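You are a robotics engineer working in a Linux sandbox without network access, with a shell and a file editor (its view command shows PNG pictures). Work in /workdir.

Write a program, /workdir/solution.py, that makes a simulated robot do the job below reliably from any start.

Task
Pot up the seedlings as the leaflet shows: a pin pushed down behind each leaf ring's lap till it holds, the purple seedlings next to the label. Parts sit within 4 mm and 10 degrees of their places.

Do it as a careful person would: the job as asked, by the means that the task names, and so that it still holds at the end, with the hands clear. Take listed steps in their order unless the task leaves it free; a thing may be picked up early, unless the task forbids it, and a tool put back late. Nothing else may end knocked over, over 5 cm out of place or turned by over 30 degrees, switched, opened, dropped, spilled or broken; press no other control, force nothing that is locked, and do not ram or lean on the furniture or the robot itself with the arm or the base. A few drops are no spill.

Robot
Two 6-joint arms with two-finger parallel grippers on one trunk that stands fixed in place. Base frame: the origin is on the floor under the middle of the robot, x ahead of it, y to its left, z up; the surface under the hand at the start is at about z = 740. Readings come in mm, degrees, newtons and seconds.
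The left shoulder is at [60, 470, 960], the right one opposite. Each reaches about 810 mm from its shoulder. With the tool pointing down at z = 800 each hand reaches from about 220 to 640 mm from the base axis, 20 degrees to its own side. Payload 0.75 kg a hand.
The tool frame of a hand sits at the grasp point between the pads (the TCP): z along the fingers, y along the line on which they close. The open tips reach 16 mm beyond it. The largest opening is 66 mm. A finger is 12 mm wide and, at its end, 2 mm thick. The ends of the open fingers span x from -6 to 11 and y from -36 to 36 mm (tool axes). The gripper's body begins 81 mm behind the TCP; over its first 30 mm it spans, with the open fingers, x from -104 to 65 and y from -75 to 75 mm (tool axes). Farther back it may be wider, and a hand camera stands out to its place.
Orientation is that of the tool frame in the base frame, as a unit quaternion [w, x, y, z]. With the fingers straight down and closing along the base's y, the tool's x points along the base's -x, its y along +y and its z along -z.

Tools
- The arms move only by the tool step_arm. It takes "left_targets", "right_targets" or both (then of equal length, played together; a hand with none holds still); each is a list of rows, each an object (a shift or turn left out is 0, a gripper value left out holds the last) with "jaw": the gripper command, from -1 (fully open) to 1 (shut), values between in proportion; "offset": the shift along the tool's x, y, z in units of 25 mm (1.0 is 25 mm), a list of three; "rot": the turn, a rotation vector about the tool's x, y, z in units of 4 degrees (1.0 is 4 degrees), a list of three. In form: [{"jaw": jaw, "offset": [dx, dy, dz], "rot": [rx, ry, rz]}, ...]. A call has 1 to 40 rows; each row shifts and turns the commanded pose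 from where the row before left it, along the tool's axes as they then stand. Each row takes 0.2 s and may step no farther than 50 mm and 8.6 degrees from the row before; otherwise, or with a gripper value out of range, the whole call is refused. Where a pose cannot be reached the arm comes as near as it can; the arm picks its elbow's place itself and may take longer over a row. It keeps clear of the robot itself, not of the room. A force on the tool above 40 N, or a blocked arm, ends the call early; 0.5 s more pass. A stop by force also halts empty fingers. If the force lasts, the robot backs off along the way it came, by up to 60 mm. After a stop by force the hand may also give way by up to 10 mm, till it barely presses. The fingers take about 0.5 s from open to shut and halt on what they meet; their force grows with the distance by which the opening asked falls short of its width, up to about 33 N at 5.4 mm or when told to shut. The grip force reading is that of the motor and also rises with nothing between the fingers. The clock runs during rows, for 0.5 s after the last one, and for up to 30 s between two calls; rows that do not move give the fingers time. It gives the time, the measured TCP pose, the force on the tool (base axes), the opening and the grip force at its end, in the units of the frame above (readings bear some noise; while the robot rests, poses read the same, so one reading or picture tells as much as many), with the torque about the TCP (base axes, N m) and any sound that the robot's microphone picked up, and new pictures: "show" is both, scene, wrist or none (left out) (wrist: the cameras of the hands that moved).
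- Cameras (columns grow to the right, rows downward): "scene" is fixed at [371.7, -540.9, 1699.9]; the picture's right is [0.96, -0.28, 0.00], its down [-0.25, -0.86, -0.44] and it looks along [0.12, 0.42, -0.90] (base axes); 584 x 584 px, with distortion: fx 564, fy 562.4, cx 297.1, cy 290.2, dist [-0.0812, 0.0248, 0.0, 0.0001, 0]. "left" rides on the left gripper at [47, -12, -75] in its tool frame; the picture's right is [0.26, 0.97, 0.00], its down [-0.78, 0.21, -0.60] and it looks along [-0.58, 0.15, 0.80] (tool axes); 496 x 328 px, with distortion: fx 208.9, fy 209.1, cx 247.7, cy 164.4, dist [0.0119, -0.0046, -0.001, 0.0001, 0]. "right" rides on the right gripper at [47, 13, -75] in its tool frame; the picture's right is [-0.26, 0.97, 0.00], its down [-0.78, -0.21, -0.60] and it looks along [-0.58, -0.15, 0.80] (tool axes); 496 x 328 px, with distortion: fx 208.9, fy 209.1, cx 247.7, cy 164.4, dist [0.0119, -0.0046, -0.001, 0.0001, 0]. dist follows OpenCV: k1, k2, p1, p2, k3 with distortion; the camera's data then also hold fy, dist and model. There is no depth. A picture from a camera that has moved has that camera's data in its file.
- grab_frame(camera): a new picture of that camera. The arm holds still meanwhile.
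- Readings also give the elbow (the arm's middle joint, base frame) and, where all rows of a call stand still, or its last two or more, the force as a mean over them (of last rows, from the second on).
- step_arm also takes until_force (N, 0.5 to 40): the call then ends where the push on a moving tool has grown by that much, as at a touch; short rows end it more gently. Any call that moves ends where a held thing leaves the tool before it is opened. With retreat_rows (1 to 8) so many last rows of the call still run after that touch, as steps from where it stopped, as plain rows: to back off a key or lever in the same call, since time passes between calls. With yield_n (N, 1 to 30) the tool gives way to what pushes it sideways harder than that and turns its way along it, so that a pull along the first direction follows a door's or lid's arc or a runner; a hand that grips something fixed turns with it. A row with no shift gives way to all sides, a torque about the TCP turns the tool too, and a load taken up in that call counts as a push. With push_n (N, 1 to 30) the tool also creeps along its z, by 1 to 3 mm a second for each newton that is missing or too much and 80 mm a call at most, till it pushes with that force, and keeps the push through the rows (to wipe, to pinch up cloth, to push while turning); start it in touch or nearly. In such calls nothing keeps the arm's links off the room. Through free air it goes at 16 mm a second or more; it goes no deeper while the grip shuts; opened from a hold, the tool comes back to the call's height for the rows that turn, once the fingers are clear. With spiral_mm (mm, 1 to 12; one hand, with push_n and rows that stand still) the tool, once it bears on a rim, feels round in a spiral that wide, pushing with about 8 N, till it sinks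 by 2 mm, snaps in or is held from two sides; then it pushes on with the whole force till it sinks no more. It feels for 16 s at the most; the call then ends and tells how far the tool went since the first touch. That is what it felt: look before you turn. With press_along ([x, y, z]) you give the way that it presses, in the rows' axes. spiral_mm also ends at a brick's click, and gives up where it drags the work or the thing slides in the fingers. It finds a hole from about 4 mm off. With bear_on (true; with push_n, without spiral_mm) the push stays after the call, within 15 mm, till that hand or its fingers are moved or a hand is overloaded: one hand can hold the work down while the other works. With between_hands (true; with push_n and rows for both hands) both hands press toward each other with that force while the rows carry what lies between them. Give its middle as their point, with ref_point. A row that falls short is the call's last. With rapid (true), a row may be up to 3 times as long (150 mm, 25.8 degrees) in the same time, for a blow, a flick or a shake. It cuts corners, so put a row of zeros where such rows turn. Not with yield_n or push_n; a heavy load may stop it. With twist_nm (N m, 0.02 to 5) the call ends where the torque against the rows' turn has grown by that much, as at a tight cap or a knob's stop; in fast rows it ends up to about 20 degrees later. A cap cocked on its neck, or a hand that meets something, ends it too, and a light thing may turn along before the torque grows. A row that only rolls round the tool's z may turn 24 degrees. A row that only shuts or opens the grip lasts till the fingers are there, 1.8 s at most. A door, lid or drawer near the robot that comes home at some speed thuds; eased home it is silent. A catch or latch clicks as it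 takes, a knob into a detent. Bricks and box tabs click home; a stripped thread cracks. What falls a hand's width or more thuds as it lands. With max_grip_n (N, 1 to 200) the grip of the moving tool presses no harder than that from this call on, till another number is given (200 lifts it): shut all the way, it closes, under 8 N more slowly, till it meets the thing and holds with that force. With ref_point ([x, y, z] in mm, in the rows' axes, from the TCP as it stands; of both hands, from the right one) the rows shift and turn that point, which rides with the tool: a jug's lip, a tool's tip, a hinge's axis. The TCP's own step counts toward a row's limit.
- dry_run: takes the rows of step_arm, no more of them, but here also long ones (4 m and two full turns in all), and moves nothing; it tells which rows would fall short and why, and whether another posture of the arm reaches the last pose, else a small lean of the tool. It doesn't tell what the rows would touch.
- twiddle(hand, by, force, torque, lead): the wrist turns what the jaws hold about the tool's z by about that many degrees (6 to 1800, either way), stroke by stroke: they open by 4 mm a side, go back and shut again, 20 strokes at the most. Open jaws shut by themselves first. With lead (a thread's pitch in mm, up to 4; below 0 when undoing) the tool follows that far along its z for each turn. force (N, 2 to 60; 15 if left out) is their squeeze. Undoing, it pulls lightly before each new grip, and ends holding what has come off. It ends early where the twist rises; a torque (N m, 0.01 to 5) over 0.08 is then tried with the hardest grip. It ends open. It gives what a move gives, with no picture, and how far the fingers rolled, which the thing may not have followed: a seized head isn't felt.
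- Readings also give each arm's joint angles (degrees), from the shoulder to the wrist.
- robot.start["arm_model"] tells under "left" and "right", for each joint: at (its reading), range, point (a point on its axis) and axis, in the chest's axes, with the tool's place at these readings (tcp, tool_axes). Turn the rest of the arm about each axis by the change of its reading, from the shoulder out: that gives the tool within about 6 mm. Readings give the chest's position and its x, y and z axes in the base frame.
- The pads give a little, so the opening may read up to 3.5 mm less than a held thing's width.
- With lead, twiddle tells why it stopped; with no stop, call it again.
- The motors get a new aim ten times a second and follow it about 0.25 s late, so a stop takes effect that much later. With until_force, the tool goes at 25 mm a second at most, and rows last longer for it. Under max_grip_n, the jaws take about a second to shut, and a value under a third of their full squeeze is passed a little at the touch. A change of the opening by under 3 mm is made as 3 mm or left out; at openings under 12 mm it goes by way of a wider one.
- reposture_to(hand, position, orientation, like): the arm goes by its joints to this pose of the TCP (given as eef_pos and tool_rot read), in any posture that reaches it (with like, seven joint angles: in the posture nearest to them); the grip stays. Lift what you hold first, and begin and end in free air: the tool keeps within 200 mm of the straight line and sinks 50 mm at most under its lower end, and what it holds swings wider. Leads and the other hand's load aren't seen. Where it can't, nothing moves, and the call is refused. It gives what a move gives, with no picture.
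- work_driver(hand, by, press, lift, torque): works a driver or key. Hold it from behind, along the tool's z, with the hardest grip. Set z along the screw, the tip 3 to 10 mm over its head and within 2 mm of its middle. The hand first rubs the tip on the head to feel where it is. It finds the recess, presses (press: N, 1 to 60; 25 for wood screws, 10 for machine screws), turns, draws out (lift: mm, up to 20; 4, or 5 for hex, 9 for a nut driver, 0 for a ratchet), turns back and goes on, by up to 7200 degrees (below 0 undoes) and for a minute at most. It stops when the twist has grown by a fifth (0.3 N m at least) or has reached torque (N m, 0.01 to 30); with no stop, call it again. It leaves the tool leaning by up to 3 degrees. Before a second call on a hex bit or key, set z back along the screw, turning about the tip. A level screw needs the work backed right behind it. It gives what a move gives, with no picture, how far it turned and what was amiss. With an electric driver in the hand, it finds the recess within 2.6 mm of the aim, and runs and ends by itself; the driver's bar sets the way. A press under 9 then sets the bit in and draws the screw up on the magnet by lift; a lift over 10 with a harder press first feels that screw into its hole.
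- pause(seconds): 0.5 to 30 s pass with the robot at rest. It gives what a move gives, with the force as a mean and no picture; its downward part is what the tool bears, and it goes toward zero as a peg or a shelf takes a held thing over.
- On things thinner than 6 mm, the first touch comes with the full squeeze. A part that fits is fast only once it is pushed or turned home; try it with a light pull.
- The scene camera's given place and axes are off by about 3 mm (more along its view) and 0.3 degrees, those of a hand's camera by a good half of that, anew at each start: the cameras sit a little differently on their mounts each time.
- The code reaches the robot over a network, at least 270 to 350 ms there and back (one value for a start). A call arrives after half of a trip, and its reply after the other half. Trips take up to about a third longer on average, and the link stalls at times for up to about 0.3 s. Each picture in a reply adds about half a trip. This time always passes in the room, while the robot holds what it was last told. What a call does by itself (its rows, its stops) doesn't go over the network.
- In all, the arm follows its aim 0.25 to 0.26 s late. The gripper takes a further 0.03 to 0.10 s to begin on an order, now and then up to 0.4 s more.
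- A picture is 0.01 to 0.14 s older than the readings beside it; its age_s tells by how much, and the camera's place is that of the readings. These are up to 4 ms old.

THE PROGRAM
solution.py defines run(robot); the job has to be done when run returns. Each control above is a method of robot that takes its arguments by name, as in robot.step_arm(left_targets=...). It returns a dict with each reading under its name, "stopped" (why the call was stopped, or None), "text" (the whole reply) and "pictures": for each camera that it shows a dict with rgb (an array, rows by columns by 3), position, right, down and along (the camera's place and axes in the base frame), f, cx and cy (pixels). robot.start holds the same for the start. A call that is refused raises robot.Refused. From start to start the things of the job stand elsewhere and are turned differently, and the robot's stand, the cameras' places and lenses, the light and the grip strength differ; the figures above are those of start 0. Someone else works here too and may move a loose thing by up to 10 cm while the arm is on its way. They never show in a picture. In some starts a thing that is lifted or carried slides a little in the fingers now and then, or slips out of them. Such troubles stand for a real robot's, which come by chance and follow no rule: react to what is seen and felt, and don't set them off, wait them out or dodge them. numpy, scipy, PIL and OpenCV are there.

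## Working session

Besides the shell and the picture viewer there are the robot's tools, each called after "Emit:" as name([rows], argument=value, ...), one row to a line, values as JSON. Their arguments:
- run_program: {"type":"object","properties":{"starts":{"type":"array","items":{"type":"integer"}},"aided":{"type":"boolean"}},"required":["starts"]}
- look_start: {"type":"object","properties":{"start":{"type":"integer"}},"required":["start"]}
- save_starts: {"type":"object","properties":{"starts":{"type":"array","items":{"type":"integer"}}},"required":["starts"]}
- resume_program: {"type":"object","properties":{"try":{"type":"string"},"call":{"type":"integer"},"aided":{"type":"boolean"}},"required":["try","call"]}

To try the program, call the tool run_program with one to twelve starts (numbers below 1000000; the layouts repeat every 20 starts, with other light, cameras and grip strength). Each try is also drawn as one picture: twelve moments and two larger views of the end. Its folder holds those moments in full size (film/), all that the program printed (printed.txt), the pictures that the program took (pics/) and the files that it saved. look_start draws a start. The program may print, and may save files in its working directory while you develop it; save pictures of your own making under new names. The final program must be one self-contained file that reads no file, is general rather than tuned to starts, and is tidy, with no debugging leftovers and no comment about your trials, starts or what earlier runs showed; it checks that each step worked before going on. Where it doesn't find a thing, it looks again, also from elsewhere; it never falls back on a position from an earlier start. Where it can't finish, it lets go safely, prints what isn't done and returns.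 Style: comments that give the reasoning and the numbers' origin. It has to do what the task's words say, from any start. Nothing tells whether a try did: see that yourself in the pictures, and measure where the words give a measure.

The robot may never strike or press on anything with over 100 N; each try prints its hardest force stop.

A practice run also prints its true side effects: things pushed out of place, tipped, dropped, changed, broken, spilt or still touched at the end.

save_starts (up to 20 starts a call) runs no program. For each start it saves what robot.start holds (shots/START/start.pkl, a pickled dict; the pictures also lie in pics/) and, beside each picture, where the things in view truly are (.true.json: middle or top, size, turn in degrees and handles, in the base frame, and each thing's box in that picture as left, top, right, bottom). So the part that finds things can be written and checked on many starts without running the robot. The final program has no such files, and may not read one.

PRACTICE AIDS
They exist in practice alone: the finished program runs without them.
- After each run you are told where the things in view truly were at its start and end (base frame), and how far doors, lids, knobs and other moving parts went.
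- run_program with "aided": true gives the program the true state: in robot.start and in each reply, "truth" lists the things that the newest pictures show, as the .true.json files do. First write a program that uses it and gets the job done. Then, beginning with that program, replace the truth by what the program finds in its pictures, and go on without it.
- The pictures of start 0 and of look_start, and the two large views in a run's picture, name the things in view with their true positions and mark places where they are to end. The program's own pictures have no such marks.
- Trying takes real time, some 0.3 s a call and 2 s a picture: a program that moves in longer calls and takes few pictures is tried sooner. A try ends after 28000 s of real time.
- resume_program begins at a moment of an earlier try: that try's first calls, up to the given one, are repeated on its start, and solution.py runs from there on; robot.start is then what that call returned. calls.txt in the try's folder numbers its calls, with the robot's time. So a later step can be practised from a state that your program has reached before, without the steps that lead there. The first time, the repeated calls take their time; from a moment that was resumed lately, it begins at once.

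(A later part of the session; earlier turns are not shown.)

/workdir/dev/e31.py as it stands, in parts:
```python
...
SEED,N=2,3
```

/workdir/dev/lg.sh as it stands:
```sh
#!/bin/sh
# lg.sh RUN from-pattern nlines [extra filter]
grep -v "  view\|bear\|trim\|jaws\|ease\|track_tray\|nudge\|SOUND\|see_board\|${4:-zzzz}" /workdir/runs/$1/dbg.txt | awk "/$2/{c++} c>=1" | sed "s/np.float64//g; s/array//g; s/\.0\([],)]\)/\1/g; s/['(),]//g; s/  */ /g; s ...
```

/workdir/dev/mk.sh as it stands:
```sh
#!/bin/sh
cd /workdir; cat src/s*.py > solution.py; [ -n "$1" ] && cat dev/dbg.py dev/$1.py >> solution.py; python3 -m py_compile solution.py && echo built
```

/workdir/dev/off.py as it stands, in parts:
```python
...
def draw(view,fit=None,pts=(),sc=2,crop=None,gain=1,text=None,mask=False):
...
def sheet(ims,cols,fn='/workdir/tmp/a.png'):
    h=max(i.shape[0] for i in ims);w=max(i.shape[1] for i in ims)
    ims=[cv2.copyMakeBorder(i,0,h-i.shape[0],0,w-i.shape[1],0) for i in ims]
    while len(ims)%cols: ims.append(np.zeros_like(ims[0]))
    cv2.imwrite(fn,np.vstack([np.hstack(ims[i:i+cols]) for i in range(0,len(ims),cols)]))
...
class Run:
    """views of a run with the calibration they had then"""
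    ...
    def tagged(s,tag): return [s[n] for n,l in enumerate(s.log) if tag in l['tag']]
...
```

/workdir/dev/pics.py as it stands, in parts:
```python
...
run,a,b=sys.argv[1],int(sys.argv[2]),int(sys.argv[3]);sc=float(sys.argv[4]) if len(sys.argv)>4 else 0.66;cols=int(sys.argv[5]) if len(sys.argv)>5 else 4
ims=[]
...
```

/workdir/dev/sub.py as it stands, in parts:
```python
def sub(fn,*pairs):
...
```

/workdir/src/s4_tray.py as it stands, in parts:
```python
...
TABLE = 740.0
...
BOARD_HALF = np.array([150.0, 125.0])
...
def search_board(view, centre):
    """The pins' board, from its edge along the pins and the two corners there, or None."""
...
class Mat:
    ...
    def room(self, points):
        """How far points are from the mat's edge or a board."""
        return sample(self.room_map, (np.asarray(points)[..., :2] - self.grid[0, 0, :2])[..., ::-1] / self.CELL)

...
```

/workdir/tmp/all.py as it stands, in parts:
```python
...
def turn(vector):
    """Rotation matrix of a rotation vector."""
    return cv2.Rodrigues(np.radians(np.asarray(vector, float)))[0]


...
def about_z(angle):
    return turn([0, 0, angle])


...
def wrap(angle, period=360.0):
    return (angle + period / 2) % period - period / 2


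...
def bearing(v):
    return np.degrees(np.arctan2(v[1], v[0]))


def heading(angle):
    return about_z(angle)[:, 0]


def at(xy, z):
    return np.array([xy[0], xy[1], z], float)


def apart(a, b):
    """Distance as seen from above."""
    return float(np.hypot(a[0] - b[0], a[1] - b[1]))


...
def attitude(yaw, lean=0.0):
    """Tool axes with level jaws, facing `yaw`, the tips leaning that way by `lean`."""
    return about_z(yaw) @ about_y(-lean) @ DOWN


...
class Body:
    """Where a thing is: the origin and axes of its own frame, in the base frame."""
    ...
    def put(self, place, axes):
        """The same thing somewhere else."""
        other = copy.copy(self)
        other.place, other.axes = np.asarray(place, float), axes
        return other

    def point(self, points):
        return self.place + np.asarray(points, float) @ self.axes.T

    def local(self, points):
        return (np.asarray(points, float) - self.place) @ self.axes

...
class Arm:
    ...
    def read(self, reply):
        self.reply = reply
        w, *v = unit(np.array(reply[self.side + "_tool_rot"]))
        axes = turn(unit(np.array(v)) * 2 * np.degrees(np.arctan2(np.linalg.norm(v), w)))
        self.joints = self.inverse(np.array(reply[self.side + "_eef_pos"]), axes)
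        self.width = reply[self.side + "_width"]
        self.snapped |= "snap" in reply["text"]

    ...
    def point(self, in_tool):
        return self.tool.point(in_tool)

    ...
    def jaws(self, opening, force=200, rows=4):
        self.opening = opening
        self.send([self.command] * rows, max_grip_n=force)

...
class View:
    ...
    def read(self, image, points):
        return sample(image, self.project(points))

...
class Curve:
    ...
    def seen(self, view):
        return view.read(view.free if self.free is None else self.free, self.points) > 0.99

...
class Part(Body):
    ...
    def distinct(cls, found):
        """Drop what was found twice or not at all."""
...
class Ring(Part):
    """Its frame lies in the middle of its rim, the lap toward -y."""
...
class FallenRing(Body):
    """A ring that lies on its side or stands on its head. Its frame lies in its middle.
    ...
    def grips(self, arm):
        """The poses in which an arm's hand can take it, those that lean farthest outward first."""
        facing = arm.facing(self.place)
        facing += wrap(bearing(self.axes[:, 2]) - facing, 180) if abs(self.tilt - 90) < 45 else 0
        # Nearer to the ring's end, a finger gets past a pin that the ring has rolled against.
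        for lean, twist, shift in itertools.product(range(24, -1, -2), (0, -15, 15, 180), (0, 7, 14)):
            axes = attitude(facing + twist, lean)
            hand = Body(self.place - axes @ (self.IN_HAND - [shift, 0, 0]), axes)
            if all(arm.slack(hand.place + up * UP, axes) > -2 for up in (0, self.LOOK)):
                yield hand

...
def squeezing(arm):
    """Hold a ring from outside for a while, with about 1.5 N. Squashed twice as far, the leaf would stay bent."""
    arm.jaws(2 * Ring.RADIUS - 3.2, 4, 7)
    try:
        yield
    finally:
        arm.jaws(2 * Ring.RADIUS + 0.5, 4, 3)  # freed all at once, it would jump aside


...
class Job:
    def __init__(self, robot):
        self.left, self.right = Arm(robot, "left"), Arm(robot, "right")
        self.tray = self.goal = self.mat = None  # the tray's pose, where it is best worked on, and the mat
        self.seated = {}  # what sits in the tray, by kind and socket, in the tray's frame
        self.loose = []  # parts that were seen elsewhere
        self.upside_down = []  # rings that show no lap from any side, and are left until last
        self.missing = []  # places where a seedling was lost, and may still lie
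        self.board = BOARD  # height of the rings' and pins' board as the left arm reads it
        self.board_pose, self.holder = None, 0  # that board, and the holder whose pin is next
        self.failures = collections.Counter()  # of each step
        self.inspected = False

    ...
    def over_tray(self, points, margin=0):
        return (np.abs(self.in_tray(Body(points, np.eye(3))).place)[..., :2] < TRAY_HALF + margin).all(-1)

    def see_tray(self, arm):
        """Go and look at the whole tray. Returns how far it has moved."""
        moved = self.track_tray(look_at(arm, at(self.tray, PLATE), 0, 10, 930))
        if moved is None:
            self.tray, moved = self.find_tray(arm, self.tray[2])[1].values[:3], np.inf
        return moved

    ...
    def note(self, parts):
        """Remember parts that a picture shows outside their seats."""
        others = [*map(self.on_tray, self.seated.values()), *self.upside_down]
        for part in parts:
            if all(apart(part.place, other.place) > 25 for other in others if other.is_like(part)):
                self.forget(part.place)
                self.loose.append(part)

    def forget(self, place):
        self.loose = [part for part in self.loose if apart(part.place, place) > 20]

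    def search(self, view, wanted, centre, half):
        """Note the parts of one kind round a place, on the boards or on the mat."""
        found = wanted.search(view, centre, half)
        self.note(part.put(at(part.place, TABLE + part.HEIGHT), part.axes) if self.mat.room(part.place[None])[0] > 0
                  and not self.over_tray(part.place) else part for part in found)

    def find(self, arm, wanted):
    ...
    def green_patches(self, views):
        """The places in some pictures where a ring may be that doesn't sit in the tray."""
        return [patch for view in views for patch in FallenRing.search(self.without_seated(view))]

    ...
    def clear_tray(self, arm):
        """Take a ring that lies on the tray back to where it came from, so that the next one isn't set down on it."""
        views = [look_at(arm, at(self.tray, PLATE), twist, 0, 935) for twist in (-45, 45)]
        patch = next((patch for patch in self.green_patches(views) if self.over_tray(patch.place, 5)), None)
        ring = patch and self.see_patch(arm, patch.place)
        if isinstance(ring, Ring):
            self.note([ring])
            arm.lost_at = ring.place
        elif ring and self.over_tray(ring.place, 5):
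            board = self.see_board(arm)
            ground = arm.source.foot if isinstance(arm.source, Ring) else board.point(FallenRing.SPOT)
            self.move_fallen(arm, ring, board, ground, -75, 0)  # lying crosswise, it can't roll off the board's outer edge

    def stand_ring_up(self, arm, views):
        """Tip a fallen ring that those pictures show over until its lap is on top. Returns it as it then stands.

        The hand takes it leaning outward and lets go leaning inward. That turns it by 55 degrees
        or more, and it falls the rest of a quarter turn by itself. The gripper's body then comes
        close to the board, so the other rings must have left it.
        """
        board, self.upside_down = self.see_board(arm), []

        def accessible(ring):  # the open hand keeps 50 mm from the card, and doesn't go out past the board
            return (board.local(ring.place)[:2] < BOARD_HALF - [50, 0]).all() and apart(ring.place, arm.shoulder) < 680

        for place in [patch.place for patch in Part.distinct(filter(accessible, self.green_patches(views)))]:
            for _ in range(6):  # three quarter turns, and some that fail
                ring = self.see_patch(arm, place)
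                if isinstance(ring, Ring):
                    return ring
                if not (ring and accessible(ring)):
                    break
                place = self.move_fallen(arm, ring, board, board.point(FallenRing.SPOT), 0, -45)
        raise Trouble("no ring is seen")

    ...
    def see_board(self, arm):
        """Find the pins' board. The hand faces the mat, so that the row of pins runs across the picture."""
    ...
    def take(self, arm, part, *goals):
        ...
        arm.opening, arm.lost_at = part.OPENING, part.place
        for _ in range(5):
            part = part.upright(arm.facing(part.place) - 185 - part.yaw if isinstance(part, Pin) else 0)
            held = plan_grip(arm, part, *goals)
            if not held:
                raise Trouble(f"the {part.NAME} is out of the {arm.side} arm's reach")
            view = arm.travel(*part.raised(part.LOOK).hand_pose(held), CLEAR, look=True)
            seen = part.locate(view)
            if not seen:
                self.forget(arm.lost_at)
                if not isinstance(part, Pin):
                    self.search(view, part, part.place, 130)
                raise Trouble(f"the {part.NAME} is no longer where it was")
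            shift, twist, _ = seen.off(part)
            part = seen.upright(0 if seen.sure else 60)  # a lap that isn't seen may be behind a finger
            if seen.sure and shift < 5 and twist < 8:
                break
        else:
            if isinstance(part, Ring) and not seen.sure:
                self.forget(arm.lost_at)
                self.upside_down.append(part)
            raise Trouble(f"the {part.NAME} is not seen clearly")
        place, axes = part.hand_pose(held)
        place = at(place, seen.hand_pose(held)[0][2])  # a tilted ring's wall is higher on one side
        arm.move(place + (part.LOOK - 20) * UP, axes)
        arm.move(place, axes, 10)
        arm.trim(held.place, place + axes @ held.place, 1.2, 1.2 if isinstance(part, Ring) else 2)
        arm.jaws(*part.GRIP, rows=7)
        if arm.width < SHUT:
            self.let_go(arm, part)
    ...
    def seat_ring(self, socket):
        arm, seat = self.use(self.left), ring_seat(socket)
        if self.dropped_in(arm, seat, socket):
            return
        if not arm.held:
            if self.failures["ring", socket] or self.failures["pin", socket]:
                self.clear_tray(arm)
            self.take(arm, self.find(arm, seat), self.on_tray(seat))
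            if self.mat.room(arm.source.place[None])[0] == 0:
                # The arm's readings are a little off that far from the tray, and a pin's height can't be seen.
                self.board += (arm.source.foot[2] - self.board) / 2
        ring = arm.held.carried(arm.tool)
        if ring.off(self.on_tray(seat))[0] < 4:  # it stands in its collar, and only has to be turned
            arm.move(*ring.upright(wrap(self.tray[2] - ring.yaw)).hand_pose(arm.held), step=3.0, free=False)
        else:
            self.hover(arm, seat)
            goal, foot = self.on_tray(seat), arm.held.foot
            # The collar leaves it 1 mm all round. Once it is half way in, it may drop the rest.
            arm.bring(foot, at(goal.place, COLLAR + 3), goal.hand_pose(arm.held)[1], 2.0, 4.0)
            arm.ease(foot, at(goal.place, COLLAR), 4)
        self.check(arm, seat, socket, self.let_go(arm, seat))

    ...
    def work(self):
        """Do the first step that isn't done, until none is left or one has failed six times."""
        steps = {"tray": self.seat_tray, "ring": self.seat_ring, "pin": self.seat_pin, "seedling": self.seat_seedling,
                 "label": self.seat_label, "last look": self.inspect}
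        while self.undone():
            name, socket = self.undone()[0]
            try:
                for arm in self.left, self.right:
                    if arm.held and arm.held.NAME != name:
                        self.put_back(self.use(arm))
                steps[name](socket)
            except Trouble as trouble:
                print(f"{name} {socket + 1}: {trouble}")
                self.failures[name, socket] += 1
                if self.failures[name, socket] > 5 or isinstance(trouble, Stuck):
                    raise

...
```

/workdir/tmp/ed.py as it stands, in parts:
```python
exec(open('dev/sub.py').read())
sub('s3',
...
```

```bash
cd /workdir; for s in 140 143 144; do dev/lg.sh 108_start$s '## pin 0' 200 | grep -A1 "take pin" | grep -v "^--" | paste - - | sed 's/take pin at//; s/lean.* w \([0-9.]*\)\tcarry/w \1 /' | head -6; done
python3 - <<'E'
exec(open('dev/sub.py').read())
sub('s8',('''    """Hold a ring from outside for a while, with about 1.5 N. Squashed twice as far, the leaf would stay bent."""
    arm.jaws(2 * Ring.RADIUS - 3.2, 4, 7)
    try:
        yield
    finally:
        arm.jaws(2 * Ring.RADIUS + 0.5, 4, 3)  # freed all at once, it would jump aside
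''','''    """Hold a ring from outside for a while, squashed by 3 mm, which takes about 1.5 N.

    At 5 mm the leaf would tear. So the opening is set: feeling for a force, the fingers overshoot.
    """
    for gap in 4, -3:
        arm.jaws(2 * Ring.RADIUS + gap)
    try:
        yield
    finally:
        arm.jaws(2 * Ring.RADIUS + 0.5)  # freed all at once, it would jump aside
'''),('''        self.upside_down = []  # rings that show no lap from any side, and are left until last
''','''        self.doubtful = []  # rings that show no rim and lap from near: they may stand on their heads, and are left until last
'''))
sub('s5',('''        facing = arm.facing(self.place)
        facing += wrap(bearing(self.axes[:, 2]) - facing, 180) if abs(self.tilt - 90) < 45 else 0
        # Nearer to the ring's end, a finger gets past a pin that the ring has rolled against.
        for lean, twist, shift in itertools.product(range(24, -1, -2), (0, -15, 15, 180), (0, 7, 14)):
            axes = attitude(facing + twist, lean)
            hand = Body(self.place - axes @ (self.IN_HAND - [shift, 0, 0]), axes)
''','''        outward, lying = arm.facing(self.place), abs(self.tilt - 90) < 45
        facing = outward + lying * wrap(bearing(self.axes[:, 2]) - outward, 180)
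        # Far off, the whole hand tips outward. Nearer to the ring's end, a finger gets past a pin beside it.
        for tip, lean, twist, shift in itertools.product((0, 9, 18), range(24, -1, -2), (0, -15, 15, 180), (0, 7, 14)):
            axes = turn(tip * heading(outward - 90)) @ attitude(facing + twist, lean)
            middle = self.IN_HAND + [-shift, 0, 0 if lying else 5]  # on its head, it is taken above its lap
            hand = Body(self.place - axes @ middle, axes)
'''))
sub('s9',('*self.upside_down]','*self.doubtful]'),
('''        patch = next((patch for patch in self.green_patches(views) if self.over_tray(patch.place, 5)), None)
''','''        patch = next((patch for patch in self.green_patches(views) if self.over_tray(patch.place, 5)
                      and all(apart(patch.place, part.place) > 25 for part in self.loose)), None)
'''),
('''        board, self.upside_down = self.see_board(arm), []

        def accessible(ring):  # the open hand keeps 50 mm from the card, and doesn't go out past the board
            return (board.local(ring.place)[:2] < BOARD_HALF - [50, 0]).all() and apart(ring.place, arm.shoulder) < 680

        for place in [patch.place for patch in Part.distinct(filter(accessible, self.green_patches(views)))]:
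''','''        board, self.doubtful = self.see_board(arm), []
        spot = board.point(FallenRing.SPOT)

        def accessible(ring):  # the open hand keeps 50 mm from the card, and doesn't go out past the board or the mat
            x, y, _ = board.local(ring.place)
            return x < BOARD_HALF[0] - 50 * (y > -80) and y < BOARD_HALF[1] or self.on_mat(ring.place)

        patches = Part.distinct(filter(accessible, self.green_patches(views)))
        for place in sorted((patch.place for patch in patches), key=lambda place: apart(place, spot)):
'''),('board, board.point(FallenRing.SPOT), 0, -45)','board, spot, 0, -45)'),
('''        self.note(part.put(at(part.place, TABLE + part.HEIGHT), part.axes) if self.mat.room(part.place[None])[0] > 0
                  and not self.over_tray(part.place) else part for part in found)
''','''        self.note(part.put(at(part.place, TABLE + part.HEIGHT), part.axes)
                  if self.on_mat(part.place) and not self.over_tray(part.place) else part for part in found)
'''),
('if self.mat.room(arm.source.place[None])[0] == 0:','if not self.on_mat(arm.source.place):'),
('''            if not seen:
                self.forget(arm.lost_at)
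''','''            if not seen:
                self.pass_over(part, arm.lost_at)
'''),
('''            if isinstance(part, Ring) and not seen.sure:
                self.forget(arm.lost_at)
                self.upside_down.append(part)
''','''            if not seen.sure:
                self.pass_over(part, arm.lost_at)
'''),
('''    def search(self, view, wanted, centre, half):
''','''    def pass_over(self, part, noted_at):
        """Give up on a part that doesn't look from near as it did from afar."""
        self.forget(noted_at)
        if isinstance(part, Ring):
            self.doubtful.append(part)

    def search(self, view, wanted, centre, half):
'''),
('failed six times','failed eight times'),('socket] > 5 or','socket] > 7 or'))
sub('s8',('''    def see_tray(self, arm):
''','''    def on_mat(self, point):
        return self.mat.room(point[None])[0] > 0

    def see_tray(self, arm):
'''))
E
sed -n '/^class Mat/,/^def search_board/p' src/s4_tray.py | head -60; grep -n "BOARD_HALF =" src/*.py; python3 dev/pics.py 108_start144 1 1 >/dev/null 2>&1; dev/t.sh <<'E'
R=Run('108_start142');ims=[]
v=R.tagged('see_board')[0];f=search_board(v,np.array([420,290,0]));b=Body(at(f.values,750),about_z(f.values[2]));print(f.values)
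for v in [v]+R.tagged('find')[-12:-9]:
    ims.append(draw(v,pts=[b.point([[x,y,0] for x in (50,100,150) for y in range(-150,151,50)])],sc=1.5))
sheet(ims,2)
E
```

```text
 [367.4 231.8 787.1] 137.3 0 true [368 236 768] 176 1 w 1.6  [5. 1.3 7.6] [-0.1 4.6 -0. ] sh 1.00 w 1.6
 [413.3 231.5 787.1] 140.6 0 true [414 237 768] 178 0 w 2.2  [3.8 1.4 7.1] [-0.5 3.3 -0.1] sh 1.00 w 1.6
 [454.7 230.8 787.1] 143.4 0 true [458 233 769] -172 6 w 2.2  [4. 0.3 8.1] [-0.9 -2.3 -0.1] sh 1.00 w 1.6
 [493.1 226.5 787.1] 145.7 0 true [498 230 768] -177 3 w 1.9  [4.3 0.5 8.3] [-1.2 -4.5 -0.1] sh 0.75 w 1.9
 [586.7 217.5 787.1] 149.4 0 true [587 223 769] -173 6 w 1.6  [3.4 1.1 5.7] [0.5 7.1 0.1] sh 1.00 w 1.6
 [488.3 226.6 788.8] 145.4 0 true None w 0.9  TROUBLE the pin is not seen clearly in the hand
 [312.5 233. 788.9] 131.8 0 true [311 231 768] 175 3 w 1.9  [4.3 0.6 8.6] [0.6 5.4 0.2] sh 0.97 w 1.9
 [356.3 229.3 788.9] 135.9 0 true [355 226 768] 175 2 w 2.2  [4.5 0.8 6.7] [-0. 4.6 -0.2] sh 1.00 w 1.5
 [400.1 225.6 788.9] 139.2 0 true [399 222 768] 175 2 w 1.5  [3.6 0.6 7.7] [0.3 3.9 0.1] sh 0.88 w 1.9
 [444.4 222.3 788.9] 142 0 true [443 219 768] 177 3 w 1.5  [4.3 0.1 7.1] [0.8 3.9 0. ] sh 0.78 w 1.5
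 [488.2 218.6 788.9] 144.4 0 true [486 215 768] 175 2 w 1.5  [3.5 0.3 6.9] [ 0.7 5.4 -0.1] sh 0.88 w 1.5
 [531.5 214.9 788.9] 146.4 0 true [530 211 768] 170 1 w 2.2  [4.9 0.4 6.9] [ 1.2 3.9 -0.1] sh 1.00 w 1.5
 [328.7 279.2 789.6] 139.9 0 true [329 281 768] 177 3 w 1.5  [4. 0.5 7.5] [0.5 5.6 0.1] sh 1.00 w 1.5
 [372.4 275.2 789.6] 143.3 0 true [373 277 768] 174 2 w 1.9  [3.3 0.1 6.3] [1.2 5. 0.3] sh 0.94 w 1.1
 [415.7 271.7 789.6] 146 0 true [417 273 768] 174 3 w 1.5  [4.3 0.1 7.2] [ 1. 4.7 -0.2] sh 0.91 w 1.5
 [460.5 268.3 789.6] 148.3 0 true [461 269 769] 171 2 w 2.3  [3.7 0.5 7.9] [-0. 4.4 0.1] sh 0.75 w 1.5
 [503.8 264.3 789.6] 150.1 0 true [505 264 768] 174 3 w 1.5  [ 4.4 -0.2 8.1] [ 0.9 4. -0. ] sh 1.00 w 1.5
 [548. 260.8 789.6] 151.7 0 true [549 260 768] 174 2 w 2.3  [3.7 0.2 7.3] [1.1 6.5 0.1] sh 1.00 w 1.5
class Mat:
    """Map of the mat as far as the boards leave it free. The tray is kept on it, and so on the table."""

    CELL = 3.0

    def __init__(self, views, tray):
        mat = wood = looks = 0
        for view in views:
            green, seen, self.grid = view.plan(view.greenness - view.grey(view.greenness), tray, TABLE, 330, self.CELL)
            warm = view.plan(view.warmth - view.grey(view.warmth), tray, TABLE, 330, self.CELL)[0]
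            mat = mat + (seen & (green > 12) & (warm < 0))  # leaves are a warmer green
            wood, looks = wood + (seen & (green < -5) & (warm > 15)), looks + seen
        mat, wood = (cv2.morphologyEx((votes > 0.45 * looks).astype(np.uint8), cv2.MORPH_OPEN, np.ones((size, size)))
                     for votes, size in ((mat, 3), (wood, 7)))
        # Only the green patches that reach up to the tray are mat; it goes on under the tray.
        labels = cv2.connectedComponents(mat)[1]
        beside = (np.abs((self.grid - at(tray, TABLE)) @ about_z(tray[2]))[..., :2] < TRAY_HALF + 25).all(-1)
        cells = cv2.findNonZero(np.isin(labels, labels[beside & (mat > 0)]).astype(np.uint8))
        if cells is None or len(cells) * self.CELL ** 2 < 30000:
            raise Trouble("the mat under the tray is not seen")
        free = cv2.fillConvexPoly(np.zeros_like(mat), cv2.convexHull(cells), 1) * (1 - wood)
        self.room_map = cv2.distanceTransform(free, cv2.DIST_L2, 5) * self.CELL
        self.middle = self.places(30).mean(0)

    def room(self, points):
        """How far points are from the mat's edge or a board."""
        return sample(self.room_map, (np.asarray(points)[..., :2] - self.grid[0, 0, :2])[..., ::-1] / self.CELL)

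    def places(self, least):
        return self.grid[self.room_map >= least]


src/s4_tray.py:13:BOARD_HALF = np.array([150.0, 125.0])
[424.62 371.85   0.39]
```

View /workdir/tmp/a.png

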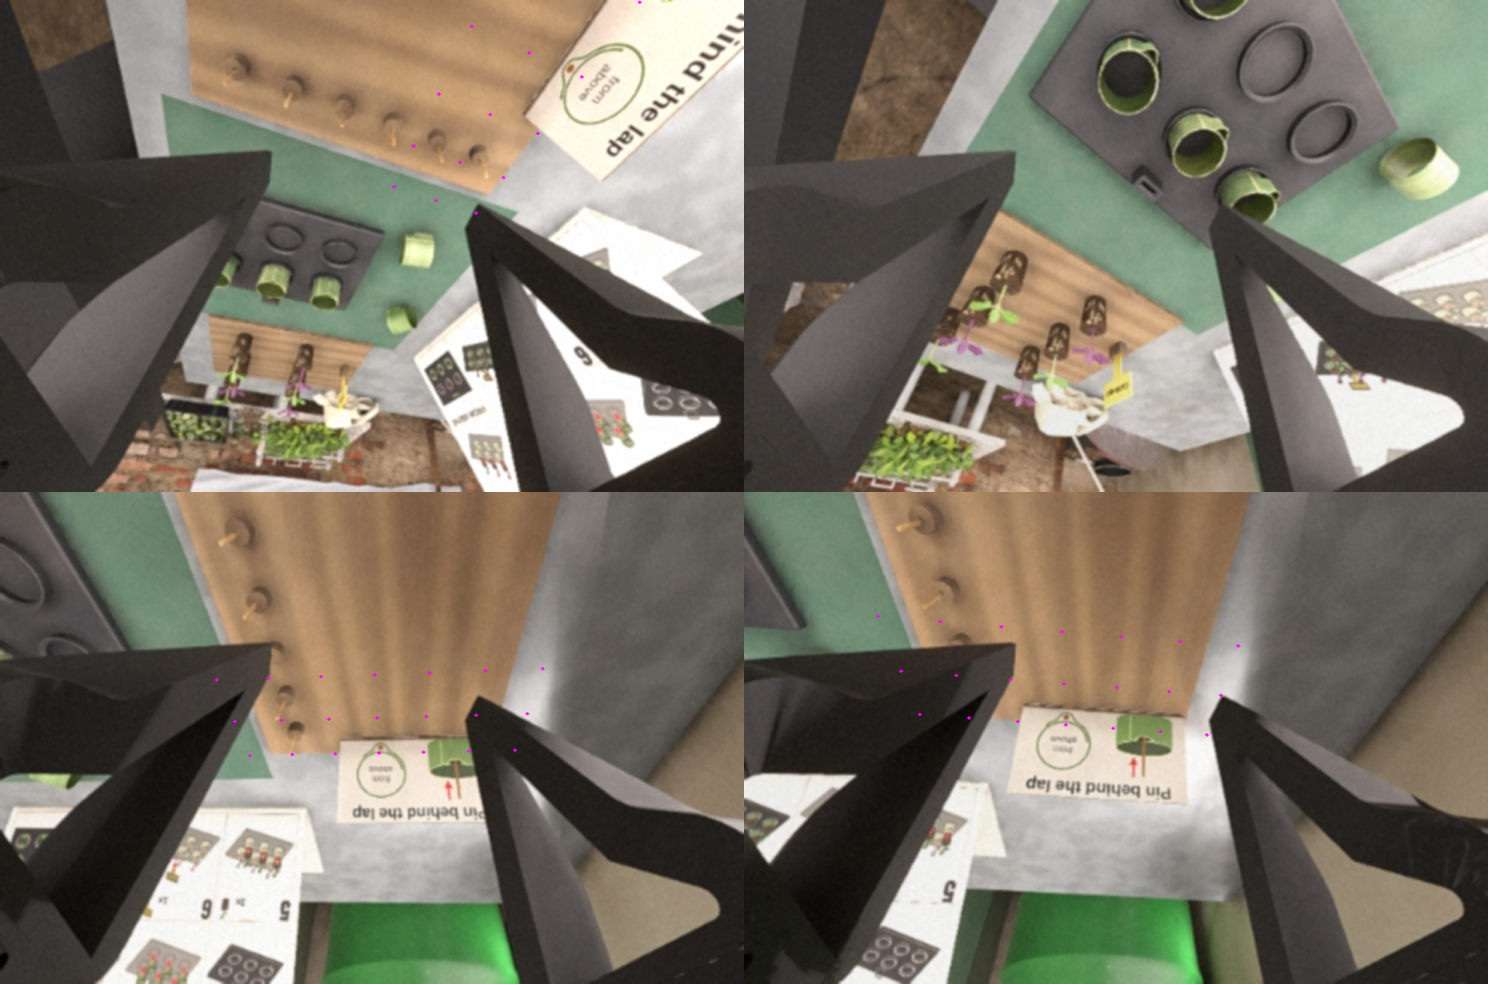

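```bash
cd /workdir && dev/mk.sh && awk 'length>130' solution.py | wc -l && wc -l solution.py && python3 -c "import ast;ast.parse(open('solution.py').read());print('ok')"; ls src dev tmp | head -100
```

```text
built
0
2189 solution.py
ok
dev:
at.sh
dbg.py
e1.py
e10.py
e11.py
e12.py
e13.py
e14.py
e2.py
e20.py
e21.py
e22.py
e23.py
e24.py
e25.py
e26.py
e27.py
e28.py
e29.py
e3.py
e30.py
e31.py
e32.py
e33.py
e34.py
e35.py
e4.py
e5.py
e6.py
e7.py
e8.py
e9.py
jam.py
kin.py
laps.py
last.sh
lg.sh
lib0.py
mk.sh
mont.py
off.py
pics.py
pins.py
pinv.py
plot.py
seg.sh
state.py
sub.py
t.sh
trayfit.py
vis0.py
yaws.py

src:
s1_base.py
s2_arm.py
s3_view.py
s4_tray.py
s5_ring.py
s6_pin.py
s7_plant.py
s8_job.py
s9_steps.py

tmp:
099_start128.pk
099_start129.pk
103_start133.pk
103_start137.pk
103_start138.pk
139cal.pk
a.png
all.py
an.py
b.png
c.png
dbg.txt
ed.py
err.pkl
err2.pkl
heldtest.py
moves.txt
pinviews.py
post.py
r.py
r1.txt
r2.txt
rb.pkl
relay_test.py
relay_test2.py
ringbias.py
shows.py
solution_ctx14a.py
src_ctx10a
src_ctx11a
src_ctx11b
src_ctx12a
src_ctx12b
src_ctx13a
```

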